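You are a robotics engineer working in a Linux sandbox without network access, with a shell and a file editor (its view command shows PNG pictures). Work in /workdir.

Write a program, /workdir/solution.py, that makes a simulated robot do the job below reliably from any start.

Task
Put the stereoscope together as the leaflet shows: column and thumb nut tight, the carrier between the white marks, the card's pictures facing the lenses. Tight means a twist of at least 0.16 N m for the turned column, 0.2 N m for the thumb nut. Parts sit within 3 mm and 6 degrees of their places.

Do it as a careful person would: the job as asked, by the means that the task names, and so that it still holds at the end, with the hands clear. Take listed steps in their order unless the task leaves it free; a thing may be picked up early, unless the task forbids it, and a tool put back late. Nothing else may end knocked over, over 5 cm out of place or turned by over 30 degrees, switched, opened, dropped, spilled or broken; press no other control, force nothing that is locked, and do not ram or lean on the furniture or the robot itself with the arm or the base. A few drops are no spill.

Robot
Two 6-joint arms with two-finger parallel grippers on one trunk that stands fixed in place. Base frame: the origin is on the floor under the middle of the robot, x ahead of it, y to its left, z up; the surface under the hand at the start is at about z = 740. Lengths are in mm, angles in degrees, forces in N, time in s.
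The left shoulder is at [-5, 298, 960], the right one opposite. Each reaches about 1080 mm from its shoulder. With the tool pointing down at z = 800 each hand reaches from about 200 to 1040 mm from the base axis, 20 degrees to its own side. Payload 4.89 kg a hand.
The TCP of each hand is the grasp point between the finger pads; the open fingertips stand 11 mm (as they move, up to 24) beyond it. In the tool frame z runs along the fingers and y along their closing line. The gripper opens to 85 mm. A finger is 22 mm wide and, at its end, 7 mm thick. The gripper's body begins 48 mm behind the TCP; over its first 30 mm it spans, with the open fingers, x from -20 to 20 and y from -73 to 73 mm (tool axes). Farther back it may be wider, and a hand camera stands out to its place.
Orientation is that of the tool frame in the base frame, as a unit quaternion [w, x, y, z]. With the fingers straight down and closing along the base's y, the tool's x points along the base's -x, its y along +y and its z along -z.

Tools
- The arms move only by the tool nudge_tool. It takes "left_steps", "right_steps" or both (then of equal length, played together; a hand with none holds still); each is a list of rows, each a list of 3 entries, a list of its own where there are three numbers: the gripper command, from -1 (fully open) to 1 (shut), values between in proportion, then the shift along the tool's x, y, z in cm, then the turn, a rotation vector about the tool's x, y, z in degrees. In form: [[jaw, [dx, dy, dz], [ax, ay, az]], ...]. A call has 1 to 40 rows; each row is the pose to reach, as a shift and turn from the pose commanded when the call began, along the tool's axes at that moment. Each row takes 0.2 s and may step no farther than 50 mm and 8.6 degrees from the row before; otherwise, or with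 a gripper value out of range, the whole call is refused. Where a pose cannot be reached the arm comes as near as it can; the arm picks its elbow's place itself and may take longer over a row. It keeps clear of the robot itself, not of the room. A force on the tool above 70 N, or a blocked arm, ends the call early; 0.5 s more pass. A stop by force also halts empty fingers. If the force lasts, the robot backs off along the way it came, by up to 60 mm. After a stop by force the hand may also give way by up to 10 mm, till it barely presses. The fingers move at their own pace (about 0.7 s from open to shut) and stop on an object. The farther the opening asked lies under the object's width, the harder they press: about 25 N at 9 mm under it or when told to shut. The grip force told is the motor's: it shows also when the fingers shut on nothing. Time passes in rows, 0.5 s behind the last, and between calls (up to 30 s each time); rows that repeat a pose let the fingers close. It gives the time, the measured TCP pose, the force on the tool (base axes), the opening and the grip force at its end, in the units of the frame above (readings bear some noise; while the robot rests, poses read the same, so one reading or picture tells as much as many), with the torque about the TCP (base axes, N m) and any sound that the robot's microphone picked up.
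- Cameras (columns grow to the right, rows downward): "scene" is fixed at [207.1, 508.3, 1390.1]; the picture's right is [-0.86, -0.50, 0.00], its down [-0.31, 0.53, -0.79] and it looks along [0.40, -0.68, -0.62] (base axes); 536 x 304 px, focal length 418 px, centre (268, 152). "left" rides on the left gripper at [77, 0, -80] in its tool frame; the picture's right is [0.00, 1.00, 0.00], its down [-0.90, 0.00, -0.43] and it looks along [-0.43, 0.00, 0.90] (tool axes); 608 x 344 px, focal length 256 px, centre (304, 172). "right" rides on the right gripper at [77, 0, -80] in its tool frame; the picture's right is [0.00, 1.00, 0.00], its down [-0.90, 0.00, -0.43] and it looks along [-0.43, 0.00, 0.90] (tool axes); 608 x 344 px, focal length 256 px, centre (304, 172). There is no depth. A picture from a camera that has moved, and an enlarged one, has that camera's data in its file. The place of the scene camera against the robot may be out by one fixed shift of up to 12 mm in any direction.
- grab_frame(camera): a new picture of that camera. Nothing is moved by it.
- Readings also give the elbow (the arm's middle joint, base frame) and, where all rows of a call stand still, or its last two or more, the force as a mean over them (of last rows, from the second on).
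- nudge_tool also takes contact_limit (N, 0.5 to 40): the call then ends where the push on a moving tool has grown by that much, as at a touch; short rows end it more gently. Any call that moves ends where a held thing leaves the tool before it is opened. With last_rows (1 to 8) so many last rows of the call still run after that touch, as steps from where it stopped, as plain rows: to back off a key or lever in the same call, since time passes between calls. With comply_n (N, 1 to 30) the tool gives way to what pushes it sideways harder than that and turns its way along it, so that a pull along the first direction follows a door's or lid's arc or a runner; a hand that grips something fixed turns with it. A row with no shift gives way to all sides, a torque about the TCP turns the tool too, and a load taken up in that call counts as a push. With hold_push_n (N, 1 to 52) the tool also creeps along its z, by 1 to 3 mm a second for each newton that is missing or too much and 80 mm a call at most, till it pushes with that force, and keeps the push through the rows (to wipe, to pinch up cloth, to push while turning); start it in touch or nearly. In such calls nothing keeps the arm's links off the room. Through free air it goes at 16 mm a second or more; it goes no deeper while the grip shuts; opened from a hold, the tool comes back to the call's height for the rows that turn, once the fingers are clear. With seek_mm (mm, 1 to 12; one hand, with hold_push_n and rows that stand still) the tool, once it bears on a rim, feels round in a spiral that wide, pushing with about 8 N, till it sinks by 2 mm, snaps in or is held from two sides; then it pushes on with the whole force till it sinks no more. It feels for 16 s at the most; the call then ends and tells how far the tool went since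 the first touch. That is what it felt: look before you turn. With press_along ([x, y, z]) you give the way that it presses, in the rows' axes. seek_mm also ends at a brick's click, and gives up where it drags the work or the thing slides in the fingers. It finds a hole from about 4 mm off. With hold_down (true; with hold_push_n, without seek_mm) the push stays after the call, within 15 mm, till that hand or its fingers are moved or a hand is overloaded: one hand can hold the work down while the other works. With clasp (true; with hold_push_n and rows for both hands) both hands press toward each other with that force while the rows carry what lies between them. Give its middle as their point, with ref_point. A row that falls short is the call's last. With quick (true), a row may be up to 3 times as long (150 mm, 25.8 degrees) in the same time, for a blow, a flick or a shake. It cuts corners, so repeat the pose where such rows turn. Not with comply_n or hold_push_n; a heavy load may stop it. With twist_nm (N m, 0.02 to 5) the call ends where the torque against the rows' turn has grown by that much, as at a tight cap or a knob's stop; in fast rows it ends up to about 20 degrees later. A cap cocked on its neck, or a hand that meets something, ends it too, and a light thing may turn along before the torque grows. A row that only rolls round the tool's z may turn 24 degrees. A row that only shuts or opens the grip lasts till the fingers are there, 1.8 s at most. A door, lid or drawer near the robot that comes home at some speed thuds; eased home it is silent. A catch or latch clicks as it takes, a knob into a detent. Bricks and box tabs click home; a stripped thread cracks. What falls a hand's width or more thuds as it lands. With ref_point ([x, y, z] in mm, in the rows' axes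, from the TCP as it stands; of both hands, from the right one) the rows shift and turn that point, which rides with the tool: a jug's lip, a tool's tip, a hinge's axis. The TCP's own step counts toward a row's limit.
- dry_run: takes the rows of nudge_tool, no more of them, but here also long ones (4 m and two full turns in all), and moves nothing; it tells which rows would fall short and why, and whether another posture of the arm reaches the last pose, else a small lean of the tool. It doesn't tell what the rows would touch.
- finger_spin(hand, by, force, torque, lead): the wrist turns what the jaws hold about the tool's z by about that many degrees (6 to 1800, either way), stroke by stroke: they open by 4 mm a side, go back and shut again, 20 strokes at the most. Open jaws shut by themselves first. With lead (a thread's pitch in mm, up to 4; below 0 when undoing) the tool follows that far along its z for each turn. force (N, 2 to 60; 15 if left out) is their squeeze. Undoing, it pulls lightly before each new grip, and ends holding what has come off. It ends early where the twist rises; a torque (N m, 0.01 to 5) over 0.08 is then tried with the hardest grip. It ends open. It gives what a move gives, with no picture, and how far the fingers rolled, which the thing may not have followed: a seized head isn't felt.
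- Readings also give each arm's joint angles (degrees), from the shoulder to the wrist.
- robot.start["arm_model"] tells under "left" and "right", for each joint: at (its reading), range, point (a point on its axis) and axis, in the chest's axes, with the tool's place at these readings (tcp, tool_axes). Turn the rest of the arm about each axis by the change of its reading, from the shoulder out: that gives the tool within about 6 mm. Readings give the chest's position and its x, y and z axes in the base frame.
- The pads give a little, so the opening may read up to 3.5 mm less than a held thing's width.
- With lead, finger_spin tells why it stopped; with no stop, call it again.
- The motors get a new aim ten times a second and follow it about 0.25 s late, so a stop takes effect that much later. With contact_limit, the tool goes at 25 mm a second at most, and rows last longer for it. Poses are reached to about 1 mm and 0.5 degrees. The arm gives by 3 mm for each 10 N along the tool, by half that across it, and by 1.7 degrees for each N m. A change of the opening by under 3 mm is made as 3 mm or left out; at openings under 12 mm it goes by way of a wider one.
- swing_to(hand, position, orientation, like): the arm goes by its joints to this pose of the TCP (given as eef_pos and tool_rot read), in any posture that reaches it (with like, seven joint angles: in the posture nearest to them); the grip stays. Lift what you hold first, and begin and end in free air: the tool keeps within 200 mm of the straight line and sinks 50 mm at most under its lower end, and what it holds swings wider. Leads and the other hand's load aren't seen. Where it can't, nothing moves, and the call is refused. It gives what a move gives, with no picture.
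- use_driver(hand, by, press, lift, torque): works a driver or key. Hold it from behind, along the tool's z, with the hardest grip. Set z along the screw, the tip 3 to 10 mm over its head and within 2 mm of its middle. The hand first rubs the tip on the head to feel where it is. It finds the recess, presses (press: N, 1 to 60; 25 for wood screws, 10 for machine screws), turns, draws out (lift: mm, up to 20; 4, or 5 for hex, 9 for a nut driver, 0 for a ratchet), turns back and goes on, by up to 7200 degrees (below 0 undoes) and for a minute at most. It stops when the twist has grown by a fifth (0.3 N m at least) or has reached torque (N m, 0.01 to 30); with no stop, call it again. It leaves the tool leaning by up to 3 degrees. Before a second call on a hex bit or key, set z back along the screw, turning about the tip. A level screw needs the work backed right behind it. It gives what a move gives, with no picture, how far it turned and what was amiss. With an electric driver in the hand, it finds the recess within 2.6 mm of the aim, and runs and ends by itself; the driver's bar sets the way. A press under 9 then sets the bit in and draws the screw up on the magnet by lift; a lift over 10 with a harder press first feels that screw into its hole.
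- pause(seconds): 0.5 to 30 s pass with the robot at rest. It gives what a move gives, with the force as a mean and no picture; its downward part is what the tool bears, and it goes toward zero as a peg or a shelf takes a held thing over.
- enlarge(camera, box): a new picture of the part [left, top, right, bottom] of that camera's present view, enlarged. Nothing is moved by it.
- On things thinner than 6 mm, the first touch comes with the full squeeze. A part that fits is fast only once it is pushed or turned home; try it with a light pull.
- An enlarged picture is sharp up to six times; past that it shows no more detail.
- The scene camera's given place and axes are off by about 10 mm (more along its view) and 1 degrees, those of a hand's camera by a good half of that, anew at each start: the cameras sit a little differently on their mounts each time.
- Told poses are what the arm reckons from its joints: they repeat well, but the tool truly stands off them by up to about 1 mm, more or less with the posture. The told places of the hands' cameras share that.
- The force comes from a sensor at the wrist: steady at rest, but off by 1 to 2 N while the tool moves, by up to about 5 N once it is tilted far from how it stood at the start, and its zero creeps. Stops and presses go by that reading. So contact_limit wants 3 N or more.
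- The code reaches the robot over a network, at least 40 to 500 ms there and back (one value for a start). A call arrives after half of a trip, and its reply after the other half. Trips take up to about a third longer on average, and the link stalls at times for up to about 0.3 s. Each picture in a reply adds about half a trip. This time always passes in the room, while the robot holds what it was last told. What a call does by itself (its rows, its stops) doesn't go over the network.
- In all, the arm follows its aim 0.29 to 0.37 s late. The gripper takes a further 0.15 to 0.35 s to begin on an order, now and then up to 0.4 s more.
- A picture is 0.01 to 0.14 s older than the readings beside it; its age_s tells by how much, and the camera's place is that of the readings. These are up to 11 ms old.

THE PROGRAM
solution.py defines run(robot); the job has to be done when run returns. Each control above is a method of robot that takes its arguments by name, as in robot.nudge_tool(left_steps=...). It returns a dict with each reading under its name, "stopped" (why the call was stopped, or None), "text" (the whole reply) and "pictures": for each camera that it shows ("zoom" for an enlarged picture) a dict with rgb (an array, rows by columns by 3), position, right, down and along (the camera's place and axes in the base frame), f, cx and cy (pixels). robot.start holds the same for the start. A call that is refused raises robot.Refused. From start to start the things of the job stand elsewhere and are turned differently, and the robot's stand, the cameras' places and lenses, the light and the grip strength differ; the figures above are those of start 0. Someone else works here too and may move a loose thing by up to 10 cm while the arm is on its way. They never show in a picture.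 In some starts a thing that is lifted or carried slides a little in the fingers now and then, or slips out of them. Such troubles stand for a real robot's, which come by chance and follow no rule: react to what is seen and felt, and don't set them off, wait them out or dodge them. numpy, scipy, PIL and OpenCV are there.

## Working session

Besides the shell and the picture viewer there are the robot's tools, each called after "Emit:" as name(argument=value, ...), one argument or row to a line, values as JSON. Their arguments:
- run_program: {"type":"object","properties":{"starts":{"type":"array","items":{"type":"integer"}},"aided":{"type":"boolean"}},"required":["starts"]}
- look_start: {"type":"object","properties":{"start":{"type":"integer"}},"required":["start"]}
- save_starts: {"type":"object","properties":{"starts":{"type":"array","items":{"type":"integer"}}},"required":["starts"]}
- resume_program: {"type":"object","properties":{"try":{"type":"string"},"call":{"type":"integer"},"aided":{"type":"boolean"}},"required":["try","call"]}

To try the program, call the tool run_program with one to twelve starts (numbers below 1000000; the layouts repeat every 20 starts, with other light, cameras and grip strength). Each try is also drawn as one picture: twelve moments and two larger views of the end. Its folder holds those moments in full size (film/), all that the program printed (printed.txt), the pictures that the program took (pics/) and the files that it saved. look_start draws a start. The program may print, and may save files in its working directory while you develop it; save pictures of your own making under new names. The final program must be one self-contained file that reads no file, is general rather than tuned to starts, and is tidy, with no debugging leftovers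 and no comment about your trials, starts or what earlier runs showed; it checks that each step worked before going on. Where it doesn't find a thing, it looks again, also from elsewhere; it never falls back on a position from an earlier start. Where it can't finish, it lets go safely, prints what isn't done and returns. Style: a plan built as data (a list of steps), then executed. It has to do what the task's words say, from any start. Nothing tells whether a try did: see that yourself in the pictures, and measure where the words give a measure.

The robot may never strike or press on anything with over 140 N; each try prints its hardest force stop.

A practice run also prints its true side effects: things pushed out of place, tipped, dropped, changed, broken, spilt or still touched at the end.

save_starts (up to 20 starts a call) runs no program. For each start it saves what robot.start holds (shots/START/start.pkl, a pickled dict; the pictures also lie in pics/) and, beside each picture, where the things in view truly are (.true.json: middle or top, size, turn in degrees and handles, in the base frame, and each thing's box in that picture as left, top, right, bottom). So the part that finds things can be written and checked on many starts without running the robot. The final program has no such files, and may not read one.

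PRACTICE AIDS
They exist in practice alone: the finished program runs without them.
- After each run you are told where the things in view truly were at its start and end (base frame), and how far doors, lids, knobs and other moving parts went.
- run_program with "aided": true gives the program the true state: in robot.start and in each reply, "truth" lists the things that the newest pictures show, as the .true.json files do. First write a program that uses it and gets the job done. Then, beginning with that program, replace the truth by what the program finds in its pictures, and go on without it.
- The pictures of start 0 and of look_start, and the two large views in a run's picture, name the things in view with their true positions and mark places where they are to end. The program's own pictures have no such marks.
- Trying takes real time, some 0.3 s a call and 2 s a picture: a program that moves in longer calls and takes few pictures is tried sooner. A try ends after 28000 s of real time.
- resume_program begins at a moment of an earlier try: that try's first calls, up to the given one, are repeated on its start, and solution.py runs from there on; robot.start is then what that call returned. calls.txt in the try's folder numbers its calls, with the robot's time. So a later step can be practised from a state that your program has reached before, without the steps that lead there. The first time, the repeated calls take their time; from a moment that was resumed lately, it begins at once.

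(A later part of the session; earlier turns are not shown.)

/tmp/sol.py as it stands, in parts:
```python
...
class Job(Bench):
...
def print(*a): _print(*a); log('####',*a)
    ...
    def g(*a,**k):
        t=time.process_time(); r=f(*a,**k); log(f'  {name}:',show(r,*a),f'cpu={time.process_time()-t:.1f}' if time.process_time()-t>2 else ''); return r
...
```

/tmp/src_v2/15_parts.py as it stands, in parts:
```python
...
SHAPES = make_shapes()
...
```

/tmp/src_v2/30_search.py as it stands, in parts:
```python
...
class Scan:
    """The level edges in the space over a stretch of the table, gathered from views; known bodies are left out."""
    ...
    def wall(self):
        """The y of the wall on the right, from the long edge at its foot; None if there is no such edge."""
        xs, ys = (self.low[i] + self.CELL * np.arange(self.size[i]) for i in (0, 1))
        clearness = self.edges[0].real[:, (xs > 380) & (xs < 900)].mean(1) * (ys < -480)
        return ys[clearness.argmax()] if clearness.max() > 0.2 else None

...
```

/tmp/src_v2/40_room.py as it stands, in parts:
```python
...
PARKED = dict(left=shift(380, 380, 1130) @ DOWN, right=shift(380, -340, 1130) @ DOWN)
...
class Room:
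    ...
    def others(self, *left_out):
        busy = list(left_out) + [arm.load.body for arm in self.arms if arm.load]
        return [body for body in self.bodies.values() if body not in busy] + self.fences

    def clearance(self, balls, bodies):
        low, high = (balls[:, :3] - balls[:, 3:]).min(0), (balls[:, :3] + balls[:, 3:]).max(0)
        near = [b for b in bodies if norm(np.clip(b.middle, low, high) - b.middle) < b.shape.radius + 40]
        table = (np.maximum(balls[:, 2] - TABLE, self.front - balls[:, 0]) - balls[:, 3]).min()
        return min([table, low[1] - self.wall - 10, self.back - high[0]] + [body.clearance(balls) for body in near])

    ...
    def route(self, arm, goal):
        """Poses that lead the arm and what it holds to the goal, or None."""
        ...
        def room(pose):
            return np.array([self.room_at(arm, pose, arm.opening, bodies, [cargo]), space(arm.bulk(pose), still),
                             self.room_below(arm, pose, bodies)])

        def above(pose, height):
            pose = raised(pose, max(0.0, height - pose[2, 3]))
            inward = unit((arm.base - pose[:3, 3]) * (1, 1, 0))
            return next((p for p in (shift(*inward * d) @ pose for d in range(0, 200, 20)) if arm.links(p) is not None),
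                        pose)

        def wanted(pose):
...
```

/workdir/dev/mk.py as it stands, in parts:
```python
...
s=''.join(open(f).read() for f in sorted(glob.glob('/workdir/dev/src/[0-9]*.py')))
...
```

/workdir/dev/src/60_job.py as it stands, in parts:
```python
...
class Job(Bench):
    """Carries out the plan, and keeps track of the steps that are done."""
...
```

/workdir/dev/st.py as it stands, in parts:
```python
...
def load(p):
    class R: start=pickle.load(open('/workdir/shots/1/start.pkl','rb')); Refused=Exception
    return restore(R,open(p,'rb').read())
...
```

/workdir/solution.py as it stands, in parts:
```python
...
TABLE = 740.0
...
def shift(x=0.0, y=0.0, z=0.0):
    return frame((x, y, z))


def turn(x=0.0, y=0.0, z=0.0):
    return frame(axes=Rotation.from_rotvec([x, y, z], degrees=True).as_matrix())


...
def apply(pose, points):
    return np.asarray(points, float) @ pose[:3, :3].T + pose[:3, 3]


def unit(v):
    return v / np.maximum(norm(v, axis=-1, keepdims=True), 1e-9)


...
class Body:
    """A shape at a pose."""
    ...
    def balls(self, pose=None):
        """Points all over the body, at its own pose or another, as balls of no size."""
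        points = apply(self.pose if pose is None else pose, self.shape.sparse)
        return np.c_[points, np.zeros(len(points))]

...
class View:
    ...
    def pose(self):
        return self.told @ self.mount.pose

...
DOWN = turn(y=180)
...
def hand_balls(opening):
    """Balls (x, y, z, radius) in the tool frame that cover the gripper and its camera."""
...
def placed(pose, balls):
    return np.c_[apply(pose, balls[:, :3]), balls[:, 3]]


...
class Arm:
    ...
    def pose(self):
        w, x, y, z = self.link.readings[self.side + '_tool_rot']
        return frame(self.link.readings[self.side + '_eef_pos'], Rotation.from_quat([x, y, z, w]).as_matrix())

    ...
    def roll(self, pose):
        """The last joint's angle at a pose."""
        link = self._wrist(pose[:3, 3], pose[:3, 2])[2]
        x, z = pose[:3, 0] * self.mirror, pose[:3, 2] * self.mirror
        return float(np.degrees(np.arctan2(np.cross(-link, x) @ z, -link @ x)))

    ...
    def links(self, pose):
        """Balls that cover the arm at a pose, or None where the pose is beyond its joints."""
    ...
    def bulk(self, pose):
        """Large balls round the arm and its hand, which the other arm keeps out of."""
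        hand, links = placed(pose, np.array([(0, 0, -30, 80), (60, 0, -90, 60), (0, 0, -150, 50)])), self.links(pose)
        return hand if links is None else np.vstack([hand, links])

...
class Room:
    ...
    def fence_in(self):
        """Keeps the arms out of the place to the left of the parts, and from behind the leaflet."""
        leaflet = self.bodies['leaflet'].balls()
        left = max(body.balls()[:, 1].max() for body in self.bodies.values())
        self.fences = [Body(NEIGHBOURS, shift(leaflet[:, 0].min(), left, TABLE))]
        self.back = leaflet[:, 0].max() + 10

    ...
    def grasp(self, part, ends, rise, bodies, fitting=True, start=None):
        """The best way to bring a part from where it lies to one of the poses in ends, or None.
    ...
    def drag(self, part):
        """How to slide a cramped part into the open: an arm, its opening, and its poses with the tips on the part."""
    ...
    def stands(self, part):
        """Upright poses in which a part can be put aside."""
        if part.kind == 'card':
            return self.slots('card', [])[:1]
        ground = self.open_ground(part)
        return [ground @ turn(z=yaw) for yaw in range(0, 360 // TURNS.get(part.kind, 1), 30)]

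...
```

```bash
cd /workdir; cat dev/fake.py | head -120; grep -n "def run" -B3 -A70 dev/src/60_job.py; grep -n "no way to get at" -B50 -A6 dev/src/60_job.py dev/src/50_bench.py | cut -d- -f3- | head -120
```

```text
"""Kinematic stand-in for the robot (development only). usage: fake.py layout [options]"""
import sys,os,pickle,json,runpy,time,glob
import numpy as np, cv2
from scipy.spatial.transform import Rotation
G={}; exec(compile(''.join(open(f).read() for f in sorted(glob.glob('/workdir/dev/src/[12]*.py'))),'fakesrc','exec'),G); globals().update({k:v for k,v in G.items() if not k.startswith('__')})
NAMES={'leaflet':'leaflet','iron foot':'foot','slide rail':'rail','eye hood':'hood','lens board':'board','framed lens':'lens','dividing fin':'fin','card carrier':'carrier','stereo card':'card','turned column':'column','thumb nut':'nut','slotted holder':'holder'}
BACK={v:k for k,v in NAMES.items()}
COL=dict(wood=(72,50,38),brass=(100,78,33),iron=(52,48,48),steel=(190,190,190),tin=(175,170,165),felt=(105,60,58),pasteboard=(120,102,78),beech=(125,100,70),paper=(180,172,165),pad=(28,28,28))
def layout(s):
    T={}
    for f in glob.glob(f'/workdir/shots/{s%20}/pics/000_*.true.json'):
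        for t in json.load(open(f))['things']: T[(t['name'],tuple(t['centre']))]=t
    f=f'/workdir/dev/truth{s%20}.json'
    if os.path.exists(f):
        for t in json.load(open(f)): T[(t['name'],tuple(t['centre']))]=t
    out=[]
    for t in T.values():
        if t['name'] in NAMES:
            k=NAMES[t['name']]; sh=SHAPES[k]; P=shift(*t['centre'])@turn(z=t['yaw']+(90 if k in('holder','leaflet') else 0))
            if t['tilt']>45: P=P@turn(y=t['tilt'])
            P=P@shift(*-sh.middle); low=apply(P,sh.corners)[:,2].min()
            out.append(Body(sh,shift(z=(746 if k in('lens','card') else 740)-low)@P,k))
    ks=[b.kind for b in out]
    if 'holder' not in ks: out.append(Body(SHAPES['holder'],out[ks.index('card')].pose@shift(-35,0,-6),'holder'))
    if 'leaflet' not in ks:
        r=out[ks.index('rail')].pose[:3,3]; out.append(Body(SHAPES['leaflet'],shift(max(r[0]+45,870),-230,740),'leaflet'))
    return out
class Fake:
    class Refused(Exception): pass
    def __init__(s,n,events=()):
        s.rng=np.random.default_rng(n); s.bodies=layout(n); st=pickle.load(open(f'/workdir/shots/{n%20}/start.pkl','rb'))
        s.wall={4:-625,6:-625,12:-625,5:-675,17:-675}.get(n%20,-575); s.t=0; s.pressed=None; s.calls=0; s.pics=0; s.events=list(events); s.fixed={}; s.turned={}; s.warn=set()
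        s.start=st; link=Link(s); s.arms={k:Arm(link,k) for k in('left','right')}
        s.pose={k:a.pose for k,a in s.arms.items()}; s.open=dict(left=85.,right=85.); s.held=dict(left=None,right=None); s.grip={}; s.tz=0
        s.mount={k:from_vector(s.rng.normal(size=6)*[3,3,3,.3,.3,.3]) for k in s.pose}
        pics={k:s.render(k) for k in s.pose}; s.start=dict(st,**s.reply()); s.start['pictures']=dict(st['pictures'],**pics)
    def reply(s,stopped=None,**k):
        s.calls+=1; s.t+=0.5; r=dict(stopped=stopped,text=str(stopped or ''),time_s=round(s.t,1),pictures={})
        for a,p in s.pose.items():
            x,y,z,w=Rotation.from_matrix(p[:3,:3]).as_quat()
            r.update({a+'_eef_pos':p[:3,3].round(1).tolist(),a+'_tool_rot':np.round([w,x,y,z],3).tolist(),a+'_opening':round(s.open[a],1),a+'_wrist_force':[0,0,0],a+'_mean force':[0,0,0],a+'_ft_torque':[0,0,s.tz]})
        r['truth']=[dict(name=BACK[b.kind],centre=b.middle.round().tolist(),tilt=round(angle(b.pose[:3,2],UP)),yaw=round(heading(b.pose[:3,1])-90-(90 if b.kind in('holder','leaflet') else 0))) for b in s.bodies]
        r.update(k); return r
    def render(s,side,box=None):
        p0=s.start['pictures'][side]; f,c=p0['f'],np.array([304.,172.])
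        if box: z=608/(box[2]-box[0]); f,c=f*z,(c-box[:2])*z
        told=s.pose[side]@CAMERA; cam=told@s.mount[side]; back=inv(cam); S=2
        im=np.zeros((344*S,608*S,3),np.uint8); im[:]=(112,114,116)
        def draw(pts,col):
            L=apply(back,pts)
            if (L[:,2]<5).any():
                out=[]
                for a,b in zip(L,np.roll(L,-1,0)):
                    if a[2]>=5: out.append(a)
                    if (a[2]>=5)!=(b[2]>=5): out.append(a+(b-a)*(5-a[2])/(b[2]-a[2]))
                if len(out)<3: return
                L=np.array(out)
            px=np.clip((c+f*L[:,:2]/L[:,2:])*S-.5,-1e5,1e5); cv2.fillConvexPoly(im,np.rint(px*16).astype(np.int32),tuple(map(float,col)),8,4)
        draw(np.array([(0,s.wall,740),(1400,s.wall,740),(1400,s.wall,1800),(0,s.wall,1800)]),(78,92,75))
        items=[]; h=s.open[side]/2; tip=fingertip(2*h)
        fingers=Body(type('S',(),dict(pieces=[p for p in pad_pieces(h,tip)])),s.pose[side])
        for b in s.bodies+[fingers]:
            eye=apply(inv(b.pose),cam[:3,3])
            for p in b.shape.pieces:
                top=apply(b.pose,p.points)[:,2]
                items.append(((round(top.min()/2)+(999 if b is s.held[side] else 0),-norm(p.middle-eye)) if b is not fingers else (top.min()/2+(0 if s.held[side] is not None else 99),0),b,p,eye))
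        for _,b,p,eye in sorted(items,key=lambda i:i[0]):
            for t,n in zip(p.triangles,p.normals):
                if n@(eye-t[0])>0:
                    col=np.array(COL[p.material],float)
                    draw(apply(b.pose,t),np.clip(col*(0.8+0.38*(b.pose[:3,:3]@n)@unit(np.array([-.4,.3,.8]))),0,255))
            if b.kind=='card' and eye[0]<-1: draw(apply(b.pose,[(-.8,-80,13),(-.8,80,13),(-.8,80,33),(-.8,-80,33)]),(18,22,28))
            if b.kind=='rail' and p is b.shape.pieces[0] and eye[2]>12:
                for x in(80,120): draw(apply(b.pose,[(x-1,-15,12),(x+1,-15,12),(x+1,15,12),(x-1,15,12)]),(230,230,230))
                draw(apply(b.pose,circle(4.5,12)),(20,15,10))
        im=cv2.resize(im,(608,344),interpolation=cv2.INTER_AREA).astype(float)+s.rng.normal(0,2,(344,608,3)); s.pics+=1
        return dict(rgb=np.clip(im,0,255).astype(np.uint8),position=told[:3,3].tolist(),right=told[:3,0].tolist(),down=told[:3,1].tolist(),along=told[:3,2].tolist(),f=f,cx=c[0],cy=c[1])
    def grab_frame(s,camera): return s.reply(pictures={camera:s.render(camera)})
    def enlarge(s,camera,box):
        assert 0<=box[0]<box[2]<=608 and 0<=box[1]<box[3]<=344,box
        return s.reply(pictures={'zoom':s.render(camera,box)})
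    def pause(s,seconds): s.t+=seconds; return s.reply()
    def seats(s,part):
        for st in PLAN:
            if st.part.split()[0]==part.kind:
                for b in s.bodies:
                    if b.kind==st.base: yield st,b,b.pose@shift(*st.seat)
    def floor(s,part,pose,slack=1.0):
        """how far the part is above what stops it"""
        for st,b,seat in s.seats(part):
            d=norm((pose-seat)[:2,3]); h=pose[2,3]-seat[2,3]
            if d<12 and -20<h<st.depth+30 and pose[2,2]>.98:
                if d>slack and h>st.depth-1.6: return h-st.depth,None
                return h-(max(0,3.6-s.turned.get(part.kind,0)/288) if st.twist else 0),(st,b,seat)
        return apply(pose,part.shape.corners)[:,2].min()-740,None
    def say(s,m):
        if m not in s.warn: s.warn.add(m); print('FAKE:',m,'call',s.calls)
    def nudge_tool(s,left_steps=None,right_steps=None,contact_limit=None,quick=False,hold_push_n=None,seek_mm=None,twist_nm=None,ref_point=(0,0,0),press_along=None,**k):
        side='left' if left_steps else 'right'; rows=left_steps or right_steps; json.dumps(rows); assert not k,k
        if not 1<=len(rows)<=40: raise s.Refused('rows')
        o=s.pose[side]; ref=shift(*ref_point); poses=[o@ref@from_vector(np.r_[np.array(r[1])*10,r[2]])@inv(ref) for r in rows]
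        for a,b,r in zip([o]+poses,poses,rows):
            v=to_vector(inv(a)@b); m=3 if quick else 1
            if norm(v[:3])>50*m or norm(v[3:])>(max(24,8.6*m) if norm(v[3:5])<.01 else 8.6*m) or abs(r[0])>1: raise s.Refused(f'step {v}')
        stopped=None; s.t+=0.5; drop=0
        for p,r in zip(poses,rows):
            s.t+=0.2; part=s.held[side]; p=shift(z=-drop)@p; was=s.pose[side]
            if abs(s.arms[side].roll(p))>175: s.say('roll limit'); break
            if part is not None:
                h,on=s.floor(part,p@s.grip[side],4 if seek_mm else 3 if hold_push_n else 1)
                if on and (h<on[0].depth-2 or seek_mm):
                    d=(on[2]-p@s.grip[side])[:2,3]; p=shift(*d)@p
                if (hold_push_n or (h<.5 and norm(np.array(r[1]))==0)) and on and on[0].twist:
                    dz=to_vector(inv(was)@p)[5]; s.turned[part.kind]=s.turned.get(part.kind,0)+dz; s.tz=round(.03+max(0,s.turned[part.kind]-1037)*.013,2)
                    if twist_nm and s.tz>twist_nm: stopped='the torque grew by the amount asked'
                if h<0 or hold_push_n:
                    p=shift(z=-h)@p; drop+=h
                    if contact_limit: stopped='the force on the tool changed by as much as was asked'
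                    elif h<-2 and not hold_push_n: s.say(f'{part.kind} pressed by {h:.1f}')
                part.pose=p@s.grip[side]
405-        print('Not done: ' + ', '.join(left) if left else 'The stereoscope is put together.')
406-
407-
408:def run(robot):
409-    job = Job(robot)
410-    try:
411-        job.work()
412-    finally:
413-        job.finish()
```

Emit:
save_starts(
  starts=[237],
)

```text
shots/237: start.pkl, pics/000_scene.true.json, pics/000_right.true.json, pics/000_left.true.json
```

```bash
cd /workdir; sed -n 318,406p dev/src/60_job.py; grep -n "def survey" -A50 dev/src/50_bench.py dev/src/60_job.py | cut -d- -f3- | head -90; grep -n "wall" dev/src/*.py | cut -c1-200; sed -n '/^class Arm/,/def move/p' dev/src/25_hand.py; cat > /tmp/q.py <<'E'
import pickle,sys,runpy,numpy as np
G=runpy.run_path('/workdir/solution.py'); globals().update(G)
st=pickle.load(open('/workdir/shots/237/start.pkl','rb'))
print({k:v for k,v in st.items() if k.startswith('right')})
E
python3 /tmp/q.py
```

```text
    def perform(self, step):
        """One step of the plan, or a move that prepares it; tells whether the step is done."""
        arm, part, up, self.handled = self.right, self.bodies[step.part], self.is_up(step), step.part
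        if step.part == 'rail' and not up:
            self.bearing = self.choose_bearing()

        def plan():
            return self.room.grasp(part, [self.seat(step)], step.rise, self.room.others(part))

        views = self.look_at_base(step) if up or plan() else []
        if up and not self.observe(step, views):
            part.pose, self.handled = levelled(part.pose, TABLE), None
            raise Trouble(f'the {part.kind} is not on the {step.base}')
        seated = up and (self.fits(step, step.slack) if step.twist else self.fits(step))
        if seated and not step.twist:
            return True
        grasp = views and self.fetch(part, plan, FREE if up else standing(part))
        if not grasp:
            self.restage(step)
            return False
        end, rolls = grasp.end, None
        if step.twist:
            position = (end @ grasp.tool)[:3, 3]
            rolls = self.room.rolls(arm, position, grasp.hold.width + 9, self.room.others())
            end = arm.rolled(position, -UP, rolls[0]) @ inv(grasp.tool)
        if not seated:
            self.lift_off(arm, step.rise)
            self.put_in(step, end, views)
        if step.twist:
            self.screw(arm, end, step.twist, rolls)
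        self.release(arm, grasp.hold.approach)
        self.check(step)
        return True

    def check(self, step):
        """Looks whether the part that was just let go sits as it should."""
        part = self.bodies[step.part]
        if not self.observe(step, [self.picture(self.right, sights(part))]):
            raise Trouble(f'the {part.kind} does not show on the {step.base}')
        if not self.fits(step):
            raise Trouble(f'the {part.kind} does not sit well')
        if step.part == 'nut':
            self.follow_rail(self.look_round(self.right, sights(self.bodies['rail']), 2, margin=50))

    def inspect(self):
        """Looks the whole stereoscope over, and takes back the steps whose parts do not sit as they should."""
        views = []
        for names, count in ((('hood', 'board', 'fin', 'nut'), 2), (('carrier', 'card'), 2), (('card',), 1)):
            views += self.look_round(self.right, np.vstack([sights(self.bodies[name]) for name in names]), count)
        self.measure('rail', views)
        self.done = PLAN[:3] + [step for step in PLAN[3:] if self.observe(step, views) and self.fits(step)]

    def work(self):
        """Goes through the plan, then inspects the result; after a mishap it finds everything anew and goes on."""
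        attempts = collections.Counter()
        while True:
            step = self.pending
            attempts[step] += 1
            if attempts[step] > ATTEMPTS:
                return
            try:
                if not self.surveyed:
                    self.free_hands()
                    self.survey()
                if step is None:
                    self.inspect()
                    if len(self.done) == len(PLAN):
                        return
                elif self.perform(step):
                    self.done.append(step)
                    self.room.tried.clear()
            except (Trouble, np.linalg.LinAlgError) as trouble:
                print(f'{step.part if step else "inspection"}: {trouble}')
                self.surveyed = False

    def free_hands(self):
        for arm in self.room.arms:
            with contextlib.suppress(Trouble):
                self.let_go(arm)

    def finish(self):
        """Clears the hands away and tells how far the job got."""
        self.free_hands()
        for arm in self.room.arms:
            with contextlib.suppress(Trouble):
                self.park(arm)
        left = [step.part for step in PLAN if step not in self.done]
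        print('Not done: ' + ', '.join(left) if left else 'The stereoscope is put together.')

dev/src/60_job.py:33:    def survey(self):
        """Finds everything that is not yet fitted, and the foot with what is."""
        if not self.right.pads:
            wall, arm = Scan([self.right.first_view]).wall(), self.right.bulk(self.right.pose)
            self.room.wall = wall + 10 if wall else min(-530.0, (arm[:, 1] - arm[:, 3]).min() - 10)
            self.calibrate(self.right)
        fitted = [name for name in STEPS if STEPS[name] in self.done or self.is_up(STEPS[name])]
        missing = sorted((name for name in LARGEST_FIRST if name not in fitted), key=lambda name: name == self.handled)
        views = []
        for lookouts in LOOKOUTS:
            self.right.set_fingers(0)
            for x, y, bearing in lookouts:
                lookout = shift(x, y, 1100) @ turn(z=bearing) @ DOWN
                self.travel(self.right, [shift(-inward, inward) @ lookout for inward in (0, 60, 120)])
                views.append(self.picture(self.right))
            scan = Scan(views, known=[body for name, body in self.bodies.items() if name not in missing + fitted])
            self.room.wall = scan.wall() or self.room.wall
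            self.room.front = self.room.front or Scan(views, (180, -450), (420, 100)).front() or 0.0
            for source in (None, scan):
                for name in list(missing):
                    if self.find(name, views, source, fitted, missing):
                        missing.remove(name)
            if not self.room.fences:
                guesses = [Guess(body, views, standing(body))
                           for body in self.bodies.values() if body.kind != 'leaflet']
                fit(self.right.pads + guesses, (3, 2, 1.2), self.right.mount)
            if not missing:
                break
        if 'leaflet' in self.bodies and not self.room.fences:
            self.room.fence_in()
        if not set(missing) <= self.bodies.keys():
            raise Trouble('not found: ' + ', '.join(missing))
        if self.handled in missing and apart(self.bodies[self.handled].pose, self.seat(STEPS[self.handled])) < 60:
            self.bodies[self.handled].pose = self.seat(STEPS[self.handled])
        self.surveyed = True

    def find(self, name, views, scan, fitted, missing):
        """Searches the views for one thing, and notes where it is; tells whether it was found.

        Without a scan it is only looked for where it was.
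        """
        kind, earlier = name.split()[0], self.bodies.get(name)
        if scan is None and (earlier is None or name == self.handled):
            return False
        known = [body for other, body in self.bodies.items() if other not in missing]
        for view in views:
            view.screens[:-1] = known
        allowed = functools.partial(self.room.has_space_for, known=known)
        poses = ([earlier.pose] if earlier else []) + (self.room.slots(kind, known) if scan else [])
        poses += [self.seat(STEPS[name])] if name == self.handled else []
        find = unmoved = best_find([Body(SHAPES[kind], pose, kind) for pose in poses], views, allowed, 0.1)
dev/src/30_search.py:123:    def wall(self):
dev/src/30_search.py:124:        """The y of the wall on the right, from the long edge at its foot; None if there is no such edge."""
dev/src/40_room.py:39:        self.wall, self.front, self.back = -1000.0, 0.0, 1200.0
dev/src/40_room.py:70:        return min([table, low[1] - self.wall - 10, self.back - high[0]] + [body.clearance(balls) for body in near])
dev/src/40_room.py:192:        grid = np.array(list(itertools.product(range(440, 741, 20), np.arange(self.wall + 240, 60, 20))))
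dev/src/40_room.py:214:            return (min(70, free, (points[:, 1].min() - self.wall) / 2, points[:, 0].min() - 360)
dev/src/40_room.py:274:        return (points[:, 1].min() > self.wall - 10 and points[:, 0].max() < 1200 and points[:, 2].min() > TABLE - 7
dev/src/60_job.py:36:            wall, arm = Scan([self.right.first_view]).wall(), self.right.bulk(self.right.pose)
dev/src/60_job.py:37:            self.room.wall = wall + 10 if wall else min(-530.0, (arm[:, 1] - arm[:, 3]).min() - 10)
dev/src/60_job.py:49:            self.room.wall = scan.wall() or self.room.wall
class Arm:
    """One arm with its gripper and its camera."""
    UPPER, FORE, SIDEWAYS, WRIST, TOOL = 425.0, 392.2, 134.0, 100.0, 242.0
    ROLL = 168.0

    def __init__(self, link, side):
        self.link, self.side, self.mount = link, side, Mount()
        self.mirror = np.array([1, -1 if side == 'left' else 1, 1])
        self.base = np.add(link.readings['chest position'], link.readings['arm_model'][side]['point'][0])
        self.aim, self.commanded = WIDEST, self.pose
        self.load, self.pads = None, []
        view = self._view(link.readings['pictures'][side], [])
        self.mount.table, self.first_view = np.median(hues(view.rgb[view.worth() > 0.5]), 0), view

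    @property
    def pose(self):
        w, x, y, z = self.link.readings[self.side + '_tool_rot']
        return frame(self.link.readings[self.side + '_eef_pos'], Rotation.from_quat([x, y, z, w]).as_matrix())

    @property
    def opening(self):
        return float(np.clip(self.link.readings[self.side + '_opening'], 0, WIDEST + 0.5))

    @property
    def twist(self):
        """The torque that works against a clockwise turn of a tool that points down."""
        return self.link.readings[self.side + '_ft_torque'][2]

    @property
    def cargo(self):
        """Points of what the hand holds, as balls in the tool frame."""
        return np.zeros((0, 4)) if self.load is None else self.load.body.balls(self.load.grip)

    @property
    def pinch(self):
        """In the tool frame: the middle of the pads, with z pointing the way that a held thing would slide."""
        return shift(z=fingertip(self.opening) - 6) @ turn(y=heading(-self.pose[2, [2, 0]]))

    def weigh(self):
        """The downward force on the tool at rest."""
        return -self.link.call('pause', seconds=0.8)[self.side + '_mean force'][2]

    def holds(self):
        """Whether the fingers still stand apart as on their load."""
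        return self.opening > max(0.9, self.load.hold.width - 8)

    def height_over(self, seat):
        if not self.holds():
            raise Trouble(f'the {self.load.body.kind} has slipped out of the fingers')
        return (self.pose @ self.load.grip)[2, 3] - seat[2, 3]

    def _wrist(self, position, z):
        """The wrist's middle, the normal of the arm's plane and the last link but one, as on a right arm."""
        z = z * self.mirror
        wrist = (position - self.base) * self.mirror - self.TOOL * z
        bearing = np.arctan2(wrist[1], wrist[0]) - np.arcsin(self.SIDEWAYS / max(norm(wrist[:2]), self.SIDEWAYS))
        inward = np.array([-np.sin(bearing), np.cos(bearing), 0])
        return wrist, inward, unit(np.cross(z, inward))

    def roll(self, pose):
        """The last joint's angle at a pose."""
        link = self._wrist(pose[:3, 3], pose[:3, 2])[2]
        x, z = pose[:3, 0] * self.mirror, pose[:3, 2] * self.mirror
        return float(np.degrees(np.arctan2(np.cross(-link, x) @ z, -link @ x)))

    def rolled(self, position, z, roll):
        """The pose with that position, tool axis and angle of the last joint."""
        link = self._wrist(position, z)[2]
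        x = -(link * np.cos(roll * DEGREE) + np.cross(z * self.mirror, link) * np.sin(roll * DEGREE)) * self.mirror
        return frame(position, np.c_[x, np.cross(z, x), z])

    def links(self, pose):
        """Balls that cover the arm at a pose, or None where the pose is beyond its joints."""
        wrist, inward, link = self._wrist(pose[:3, 3], pose[:3, 2])
        z, ahead = pose[:3, 2] * self.mirror, np.cross(inward, UP)
        joint = wrist - self.WRIST * link - (self.SIDEWAYS - 7) * inward
        along, span = joint @ ahead, np.hypot(joint @ ahead, joint[2])
        if not (240 < span < 806 and along > 130 and abs(z @ inward) < 0.94 and abs(self.roll(pose)) < self.ROLL):
            return None
        lean = np.arctan2(along, joint[2]) - np.arccos(
            (self.UPPER ** 2 + span ** 2 - self.FORE ** 2) / (2 * self.UPPER * span))
        elbow = self.UPPER * (np.sin(lean) * ahead + np.cos(lean) * UP) + 7 * inward
        if not -55 < heading((link @ ahead, link[2])) + heading((joint[2] - elbow[2], along - elbow @ ahead)) < 200:
            return None
        balls = np.vstack([row_of_balls(138 * inward, elbow + 131 * inward, 60, 7),
                           row_of_balls(elbow, elbow + 65 * inward, 62, 2), row_of_balls(elbow, joint, 46, 8),
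                           row_of_balls(joint - 8 * inward, joint + 127 * inward - 15 * link, 50, 4),
                           row_of_balls(wrist - 55 * link, wrist, 48, 2),
                           row_of_balls(wrist - 15 * z, wrist + 45 * z, 50, 2)])
        return np.c_[balls[:, :3] * self.mirror + self.base, balls[:, 3]]

    def bulk(self, pose):
        """Large balls round the arm and its hand, which the other arm keeps out of."""
        hand, links = placed(pose, np.array([(0, 0, -30, 80), (60, 0, -90, 60), (0, 0, -150, 50)])), self.links(pose)
        return hand if links is None else np.vstack([hand, links])

    def swing(self, a, b, step=44.0, swing=7.0):
        """Poses from a (left out) to b along a line, on which the last joint turns evenly."""
        rolls = self.roll(a), self.roll(b)
        rough = norm(b[:3, 3] - a[:3, 3]) / step, abs(rolls[1] - rolls[0]) / swing, gap(a, b)[1] / swing
        for count in itertools.count(int(max(1, *np.ceil(rough)))):
            shares = np.arange(1, count + 1) / count
            poses = [self.rolled(a[:3, 3] + (b[:3, 3] - a[:3, 3]) * s, unit(a[:3, 2] + (b[:3, 2] - a[:3, 2]) * s),
                                 rolls[0] + (rolls[1] - rolls[0]) * s) for s in shares]
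            if count > 150 or all(gap(p, q)[1] < swing + 1 for p, q in zip([a] + poses, poses)):
                return poses

    def play(self, poses, opening=None, **options):
        """Takes the tool through the poses, one to a row; returns the last reply."""
        self.aim = self.aim if opening is None else float(np.clip(opening, 0, WIDEST))
        poses = list(poses)
        while True:
            moves = [to_vector(inv(self.commanded) @ pose) for pose in poses[:40]]
            moves = list(itertools.takewhile(lambda v: norm(v[3:]) < 165, moves))
            reply = self.send(moves, **options)
            if not reply['stopped'] and 'hold_push_n' not in options:
                miss = to_vector(inv(poses[len(moves) - 1]) @ self.pose)
                self.commanded = self.pose @ inv(from_vector(np.clip(0.65 * miss, -STICKING, STICKING)))
            poses = poses[len(moves):]
            if reply['stopped'] or not poses:
                return reply

    def send(self, moves, **options):
        """One call of rows, each a shift and a rotation vector from the commanded pose."""
        rows = [[1 - 2 * self.aim / WIDEST, (v[:3] / 10).tolist(), v[3:].tolist()] for v in np.array(moves, float)]
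        reply = self.link.call('nudge_tool', **{self.side + '_steps': rows}, **options)
        sunk = 0 if reply['stopped'] else 0.45 * options.get('hold_push_n', 0)
        self.commanded = self.pose @ shift(z=sunk)
        return reply

    def move(self, poses, **options):
{'right_eef_pos': [310.2, -466.9, 1002.4], 'right_tool_rot': [0.002, 0.0, 1.0, 0.0], 'right_wrist_force': [0.0, 0.0, 0.0], 'right_ft_torque': [0.0, 0.0, 0.0], 'right_opening': 85.0, 'right_finger_force': 0.0, 'right_joint angles': [-42.4, -40.2, 0.0, 136.1, 96.1, 89.9, -42.5], 'right_elbow': [-138.0, -230.0, 1285.1]}
```

```bash
cd /workdir; grep -n "def calibrate" -A32 dev/src/*.py | cut -d- -f3-; grep -n "def let_go" -A32 dev/src/*.py | cut -d- -f3-; grep -n "def restage" -A40 dev/src/*.py | cut -d- -f3-; sed -n 120,145p dev/src/30_search.py; sed -n 1,32p dev/src/60_job.py; cat > /tmp/q.py <<'E'
import pickle,sys,runpy,numpy as np,types
G=runpy.run_path('/workdir/solution.py'); globals().update(G)
st=pickle.load(open('/workdir/shots/237/start.pkl','rb'))
j=Job(types.SimpleNamespace(start=st))
w=Scan([j.right.first_view]).wall(); a=j.right.bulk(j.right.pose)
print(w,(a[:,1]-a[:,3]).min(), j.right.links(j.right.pose) is None, j.right.roll(j.right.pose))
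p=j.right.pose
for d in (0,20,40,80,120): print(d,[j.right.links(shift(*v*d)@p) is None for v in np.array([(1,0,0),(0,1,0),(0,0,1),(-1,0,0)])])
print(st['left_eef_pos'], j.right.base)
E
python3 /tmp/q.py
```

```text
dev/src/50_bench.py:76:    def calibrate(self, arm):
        """Finds how a camera sits, from the finger pads at two openings, before another background if need be."""
        for bearing in (0, 40, -40):
            self.travel(arm, [shift(450, PARKED[arm.side][1, 3] / 2, 1100) @ turn(z=bearing) @ DOWN])
            pads, fits = [], []
            for opening in (70, 30):
                arm.set_fingers(opening)
                body = Body(pad_shape(arm.opening), np.eye(4))
                around = [corner + (0, side * 12, side * 8) for corner in body.shape.corners for side in SIDES]
                view = arm.picture([], apply(arm.pose, around))
                pads.append(Guess(body, [view.without(view.screens[-1]).from_tool()], RIGID))
            for start in itertools.product((0, -6, 6, -12, 12), (0, -6, 6), (0, -11, 11)):
                arm.mount.pose = shift(*start)
                fits.append((min(fit(pads, (7, 4, 2.5, 1.5, 0.8), arm.mount)), arm.mount.pose))
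            arm.mount.pose = max(fits, key=lambda f: f[0])[1]
            if min(fit(pads, (3, 2, 1, 0.7), arm.mount)) > 0.55:
                arm.pads = pads
                return
        raise Trouble(f'the {arm.side} camera does not show the finger pads clearly')

    @staticmethod
    def fit_in_hand(arm, view, start, spread, reach=0.0):
        """The share of the held part's outline that a view shows near a pose in the hand, and the pose it has there.

        A slide shows in the edges that run across the picture; the hood and the card have too few of those.
        """
        part = replace(arm.load.body, pose=start)
        guess = Guess(part, [view.from_tool((1, 1) if part.kind in ('hood', 'card') else (0.1, 3))], spread, arm.pinch)
        if reach:
            guess.search(reach, 5, (2, 4))
        return fit([guess], (2.0, 1.2, 0.8))[0], part.pose

    def check_grip(self, arm, near):
dev/src/50_bench.py:248:    def let_go(self, arm):
        """Frees a hand after a mishap. What it still holds goes back onto the table, by touch alone if need be."""
        if arm.load and arm.holds():
            place = origin = arm.load.origin
            if floor_under(arm.load.body.kind, origin)[2, 3] > TABLE + 3:
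                place = min(self.room.stands(arm.load.body), key=lambda pose: gap(pose, origin)[1], default=origin)
            with contextlib.suppress(Trouble):
                self.lift(arm, max(5.0, min(70.0, TABLE + 230 - (arm.pose @ arm.load.grip)[2, 3])))
                return self.set_down(arm, place)
        if arm.load and arm.holds():
            with contextlib.suppress(Trouble):
                self.travel(arm, [raised(place, 60) @ inv(arm.load.grip)])
            floor = raised(arm.pose, TABLE - 3 - placed(arm.pose, arm.cargo)[:, 2].min())
            arm.play(between(arm.pose, floor, 4), contact_limit=4)
            return self.release(arm, arm.load.hold.approach)
        if arm.load:
            arm.load.body.pose, arm.load = levelled(arm.pose @ arm.load.grip, TABLE), None
        if self.room.clearance(placed(arm.pose, hand_balls(round(arm.opening))), self.room.others()) < 20:
            self.release(arm, arm.opening + 12 if arm.aim < 1 < arm.opening else arm.aim)

    def screw(self, arm, seat, twist, rolls):
        """Turns the held part clockwise, stroke by stroke, until it takes the twist and a margin.

        The margin is cut each time that the fingers slip round the part first.
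        """
        part, hold, height = arm.load.body, arm.load.hold, arm.height_over(seat)
        part.pose, arm.load = levelled(arm.pose @ arm.load.grip, seat[2, 3]), None
        low = (part.pose @ hold.tool(0, 1))[:3, 3]
        centre, zero = apply(inv(arm.pose), np.r_[low[:2], arm.pose[2, 3]]), arm.twist
        margins, most = [0.07, 0.06, 0.04, 0.02], 0.0

        def stroke(by, pace, **options):
            count = int(np.ceil(by / pace))
dev/src/60_job.py:274:    def restage(self, step):
        """Moves a part that lies badly, or out of the right arm's reach, toward where it can be taken for fitting.

        If no hand can get round it, it is slid into the open, or a flat card to the table's edge.
        """
        part, places = self.bodies[step.part], self.stages(step)

        def plan():
            return self.room.grasp(part, places, 30, self.room.others(part), fitting=False)

        if plan() is None:
            self.slide(part, *self.room.sweep(part, [self.seat(step)], step.rise) or self.room.drag(part))
            self.surveyed = False
        elif grasp := self.fetch(part, plan, standing(part)):
            self.lift_off(grasp.arm, 30)
            self.set_down(grasp.arm, grasp.end)
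            part.pose, self.surveyed = grasp.end, not is_askew(part.kind, grasp.end)

    def put_in(self, step, end, views):
        """Carries the held part over its seat, looks at both, and lowers it until it is in."""
        arm, part, base = self.right, self.right.load.body, self.bodies[step.base]
        relative = inv(base.pose) @ end
        witness = 'foot' if step.base == 'column' else step.base
        for trial, offsets in enumerate(TRIALS):
            waiting = base.pose @ shift(step.berth, 0, step.rise) @ relative
            self.check_grip(arm, waiting)
            if step.twist and angle(arm.load.grip[:3, 2], -UP) > 2.5:
                raise Trouble(f'the {part.kind} has tilted in the fingers')
            self.go(arm, [waiting @ inv(arm.load.grip)], contact_limit=6)
            views = views + [self.picture(arm, sights(self.bodies[witness], end[:3, 3], 65))]
            try:
                self.measure(witness, views, 2)
            except Trouble:
                views = self.look_at_base(step)
                continue
            seat = levelled(base.pose @ relative, end[2, 3])
            if self.room.room_at(arm, seat @ inv(arm.load.grip), arm.opening, self.room.others()) < 0:
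                raise Trouble(f'the {part.kind} has slid too far in the fingers')
            if self.insert(arm, seat, step.depth, step.slack, offsets):
                return
            if witness == 'foot' and trial > 1 and self.feel(arm, seat, step.depth, step.slack):
            self.maps[layer, way] = np.pad(np.rint(100 * response).astype(np.int8), self.RIM)
        return self.maps[layer, way]

    def wall(self):
        """The y of the wall on the right, from the long edge at its foot; None if there is no such edge."""
        xs, ys = (self.low[i] + self.CELL * np.arange(self.size[i]) for i in (0, 1))
        clearness = self.edges[0].real[:, (xs > 380) & (xs < 900)].mean(1) * (ys < -480)
        return ys[clearness.argmax()] if clearness.max() > 0.2 else None

    def front(self):
        """The x of the table's front edge; None if there is no such edge."""
        clearness = -self.edges[0].real.mean(0)
        return self.low[0] + self.CELL * clearness.argmax() if clearness.max() > 0.35 else None

    def places(self, kind, posture=0):
        """A resting part where it matches the edges, as (score, body), the best first."""
        points, rest = stencil(kind, posture), postures(kind)[posture]
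        span = 60 if kind == 'leaflet' else 360 / (TURNS.get(kind, 1) if abs(rest[2, 2]) > 0.999 else 1)
        count = 1 if span < 45 else int(np.ceil(span * DEGREE * min(140, SHAPES[kind].radius) / 5))
        best, yaws = np.full(self.size[::-1], -1, np.int16), np.zeros(self.size[::-1])
        for yaw in (np.arange(count) / count - 0.5) * span:
            cells = np.rint(apply(turn(z=yaw), points[:, :3]) / (self.CELL, self.CELL, self.LAYER)).astype(int)
            ways = np.rint((points[:, 3] + yaw) * self.HEADINGS / 180).astype(int) % self.HEADINGS
            score = np.zeros_like(best)
            for (x, y, layer), way in zip((cells + (self.RIM, self.RIM, 0)).tolist(), ways.tolist()):
                score += self.along(layer, way)[y:y + self.size[1], x:x + self.size[0]]
# ----------------------------------------------------------------------------------------------------------------
# The job
# ----------------------------------------------------------------------------------------------------------------

# Rounds of places (x, y, bearing) from which the table is looked over; the later ones are for what is still missing.
LOOKOUTS = [[(450, -150, 0), (450, -350, 0), (700, -320, 0), (790, -280, -20), (720, -250, -90), (720, -20, 60),
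             (620, 150, -80), (450, 60, 0)],
            [(420, -60, -100), (400, -280, 100), (560, -380, -50), (600, -200, 120), (800, -120, 0), (700, 100, 20)]]
LARGEST_FIRST = ['foot', 'holder', 'leaflet', 'rail', 'hood', 'nut', 'column', 'carrier', 'board', 'fin', 'card',
                 'lens 1', 'lens 2']
# Rounds of offsets at which a part is tried on its seat; its grip and its base are looked at before each round.
TRIALS = [[(0, 0)],
          [(0, 0), (0.9, 0), (-0.9, 0), (0, 0.7), (0, -0.7)],
          [(0, 0), (1.8, 0), (-1.8, 0), (0, 1.4), (0, -1.4)],
          [(1, 1), (-1, -1), (1, -1), (-1, 1), (0, 0)]]
ATTEMPTS = 16


class Job(Bench):
    """Carries out the plan, and keeps track of the steps that are done."""

    def __init__(self, robot):
        super().__init__(robot)
        self.done, self.bearing, self.surveyed, self.handled = [], 0.0, False, None

    @property
    def pending(self):
        return next((step for step in PLAN if step not in self.done), None)

    def seat(self, step):
        return seat_of(step, self.bodies, self.bearing)

None -546.9 True -42.552872088442136
0 [True, True, True, True]
20 [False, True, True, True]
40 [False, True, True, True]
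80 [False, True, True, True]
120 [False, True, True, True]
[470.0, -63.8, 1007.0] [  60.  -420.   959.9]
```

```bash
cd /workdir; cp solution.py /tmp/final_v3.py; cp -r dev/src /tmp/src_v3
python3 - <<'E'
f='dev/src/40_room.py'; s=open(f).read()
a='''            inward = unit((arm.base - pose[:3, 3]) * (1, 1, 0))
            return next((p for p in (shift(*inward * d) @ pose for d in range(0, 200, 20)) if arm.links(p) is not None),
                        pose)
'''
b='''            inward, ahead = unit((arm.base - pose[:3, 3]) * (1, 1, 0)), np.array([1, 0, 0])
            poses = (shift(*way * distance) @ pose for distance in range(0, 200, 20) for way in (inward, ahead))
            return next((p for p in poses if arm.links(p) is not None), pose)
'''
assert a in s; open(f,'w').write(s.replace(a,b))
f='dev/src/50_bench.py'; s=open(f).read()
a='''        if self.room.clearance(placed(arm.pose, hand_balls(round(arm.opening))), self.room.others()) < 20:
'''
b='''        hand = placed(arm.pose, hand_balls(round(arm.opening)))
        if arm.pose[2, 3] < TABLE + 300 and self.room.clearance(hand, self.room.others()) < 20:
'''
assert a in s; open(f,'w').write(s.replace(a,b))
E
python3 dev/mk.py final; diff solution.py /tmp/final_v3.py
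cat > /tmp/q.py <<'E'
import pickle,sys,runpy,numpy as np,types,time
G=runpy.run_path('/workdir/solution.py'); globals().update(G)
st=pickle.load(open('/workdir/shots/237/start.pkl','rb'))
j=Job(types.SimpleNamespace(start=st)); R=j.link.readings
rng=np.random.default_rng(0); bad=0
L=list(R['left_eef_pos'])
for i in range(60):
    R['right_eef_pos']=[310.2,-466.9,1002.4] if i==0 else list(rng.uniform((260,-490,960),(420,-330,1120)))
    a=j.right.bulk(j.right.pose); j.room.wall=min(-530.0,(a[:,1]-a[:,3]).min()-10)
    R['left_eef_pos']=L
    l=j.room.route(j.left,PARKED['left']); R['left_eef_pos']=PARKED['left'][:3,3].tolist()
    r=j.room.route(j.right,shift(450,-170,1100)@DOWN)
    if i==0: print(np.round([p[:3,3] for p in r]))
    if not r or not l: bad+=1; print('bad',np.round(R['right_eef_pos']),bool(l),bool(r))
print('bad',bad)
E
timeout 60 python3 /tmp/q.py
```

```text
1347,1349c1347,1349
<             inward, ahead = unit((arm.base - pose[:3, 3]) * (1, 1, 0)), np.array([1, 0, 0])
<             poses = (shift(*way * distance) @ pose for distance in range(0, 200, 20) for way in (inward, ahead))
<             return next((p for p in poses if arm.links(p) is not None), pose)
---
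>             inward = unit((arm.base - pose[:3, 3]) * (1, 1, 0))
>             return next((p for p in (shift(*inward * d) @ pose for d in range(0, 200, 20)) if arm.links(p) is not None),
>                         pose)
1852,1853c1852
<         hand = placed(arm.pose, hand_balls(round(arm.opening)))
<         if arm.pose[2, 3] < TABLE + 300 and self.room.clearance(hand, self.room.others()) < 20:
---
>         if self.room.clearance(placed(arm.pose, hand_balls(round(arm.opening))), self.room.others()) < 20:
[[ 330. -467. 1002.]
 [ 330. -467. 1002.]
 [ 345. -430. 1015.]
 [ 360. -393. 1027.]
 [ 375. -356. 1039.]
 [ 390. -318. 1051.]
 [ 405. -281. 1063.]
 [ 420. -244. 1076.]
 [ 435. -207. 1088.]
 [ 450. -170. 1100.]
 [ 450. -170. 1100.]]
bad 0
```

```bash
cd /workdir; grep -n "'rail'" dev/src/15_parts.py dev/src/25_hand.py -A2 | cut -c1-190; cat > /tmp/q2.py <<'E'
import pickle,sys,runpy,numpy as np,types,time
G=runpy.run_path('/workdir/solution.py'); globals().update(G)
st=pickle.load(open('/workdir/shots/7/start.pkl','rb'))
j=Job(types.SimpleNamespace(start=st)); B=j.bodies
def put(n,k,c,yaw,tilt=0):
    sh=SHAPES[k]; B[n]=Body(sh,shift(*c)@turn(z=yaw)@turn(y=tilt)@shift(*-sh.middle),k)
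put('foot','foot',(467,-173,759),63); put('column','column',(467,-173,825),0); put('card','card',(724,-445,790),-3)
put('lens 1','lens',(657,-397,779),-3); put('lens 2','lens',(652,-486,779),-3); put('nut','nut',(569,-406,747),0)
put('hood','hood',(519,59,771),-134); put('carrier','carrier',(719,-18,769),59)
B['holder']=Body(SHAPES['holder'],B['card'].pose@shift(-35,0,-6),'holder')
B['leaflet']=Body(SHAPES['leaflet'],shift(860,-200,740),'leaflet')
j.room.wall=-575; j.room.front=280; j.room.fence_in()
for tilt in (3,):
    put('rail','rail',(760,-339,758),109,tilt); p=B['rail']
    print(apply(p.pose,[(-140,0,0),(160,0,0)]).round(),[(n,round(b.clearance(p.balls()),1)) for n,b in B.items() if n!='rail'])
    t=time.time(); g=j.room.grasp(p,j.room.stands(p),30,j.room.others(p),fitting=False); print(g and (g.hold,g.lean),time.time()-t)
    try: print(j.room.drag(p))
    except Trouble as e: print(e)
E
timeout 50 python3 /tmp/q2.py; ls runs/055_start247/pics | tail -4
```

```text
dev/src/15_parts.py:180:        Step('rail', 'column', (0, 0, 94), 24),
dev/src/15_parts.py-181-        Step('nut', 'column', (0, 0, 106), 12, twist=0.2),
dev/src/15_parts.py:182:        Step('hood', 'rail', (HOOD_X, 0, 12), 10),
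dev/src/15_parts.py:183:        Step('board', 'rail', (BOARD_X, 0, 12), 10, berth=6),
dev/src/15_parts.py-184-        Step('lens 1', 'board', (0, LENS_Y, 20), 54),
dev/src/15_parts.py-185-        Step('lens 2', 'board', (0, -LENS_Y, 20), 54),
dev/src/15_parts.py:186:        Step('fin', 'rail', (FIN_X, 0, 12), 10, berth=5),
dev/src/15_parts.py:187:        Step('carrier', 'rail', (CARRIER_X, 0, 0), 12),
dev/src/15_parts.py-188-        Step('card', 'carrier', (0, 0, 24), 34)]
dev/src/15_parts.py-189-STEPS = {step.part: step for step in PLAN}
[[ 809. -481.  755.]
 [ 711. -198.  739.]] [('foot', 40.0), ('column', 40.0), ('card', np.float64(19.2)), ('lens 1', 40.0), ('lens 2', 40.0), ('nut', 40.0), ('hood', 40.0), ('carrier', 40.0), ('holder', np.float64(2.8)), ('leaflet', 40.0)]
(Hold(point=(35, 0, 8), closing=(0, 1, 0), width=32, reach=5.5, cost=0.38333333333333336, leans=(0, 12, -12, 24, -24, 36, -36), fitting=True, aside=0.0, inside=False, prise=0.0), 0) 0.18501973152160645
(<<run_path>.Arm object at 0x7f022681cc20>, 0, [array([[-1.00000000e+00,  0.00000000e+00,  1.22464680e-16,
         7.62712707e+02],
       [ 0.00000000e+00,  1.00000000e+00,  0.00000000e+00,
        -3.38953301e+02],
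       [-1.22464680e-16,  0.00000000e+00, -1.00000000e+00,
         7.83149840e+02],
       [ 0.00000000e+00,  0.00000000e+00,  0.00000000e+00,
         1.00000000e+00]]), array([[-1.00000000e+00,  0.00000000e+00,  1.22464680e-16,
         7.74418126e+02],
       [ 0.00000000e+00,  1.00000000e+00,  0.00000000e+00,
        -2.80106184e+02],
       [-1.22464680e-16,  0.00000000e+00, -1.00000000e+00,
         7.83149840e+02],
       [ 0.00000000e+00,  0.00000000e+00,  0.00000000e+00,
         1.00000000e+00]])])
415_right.json
415_right.png
417_right.json
417_right.png
```

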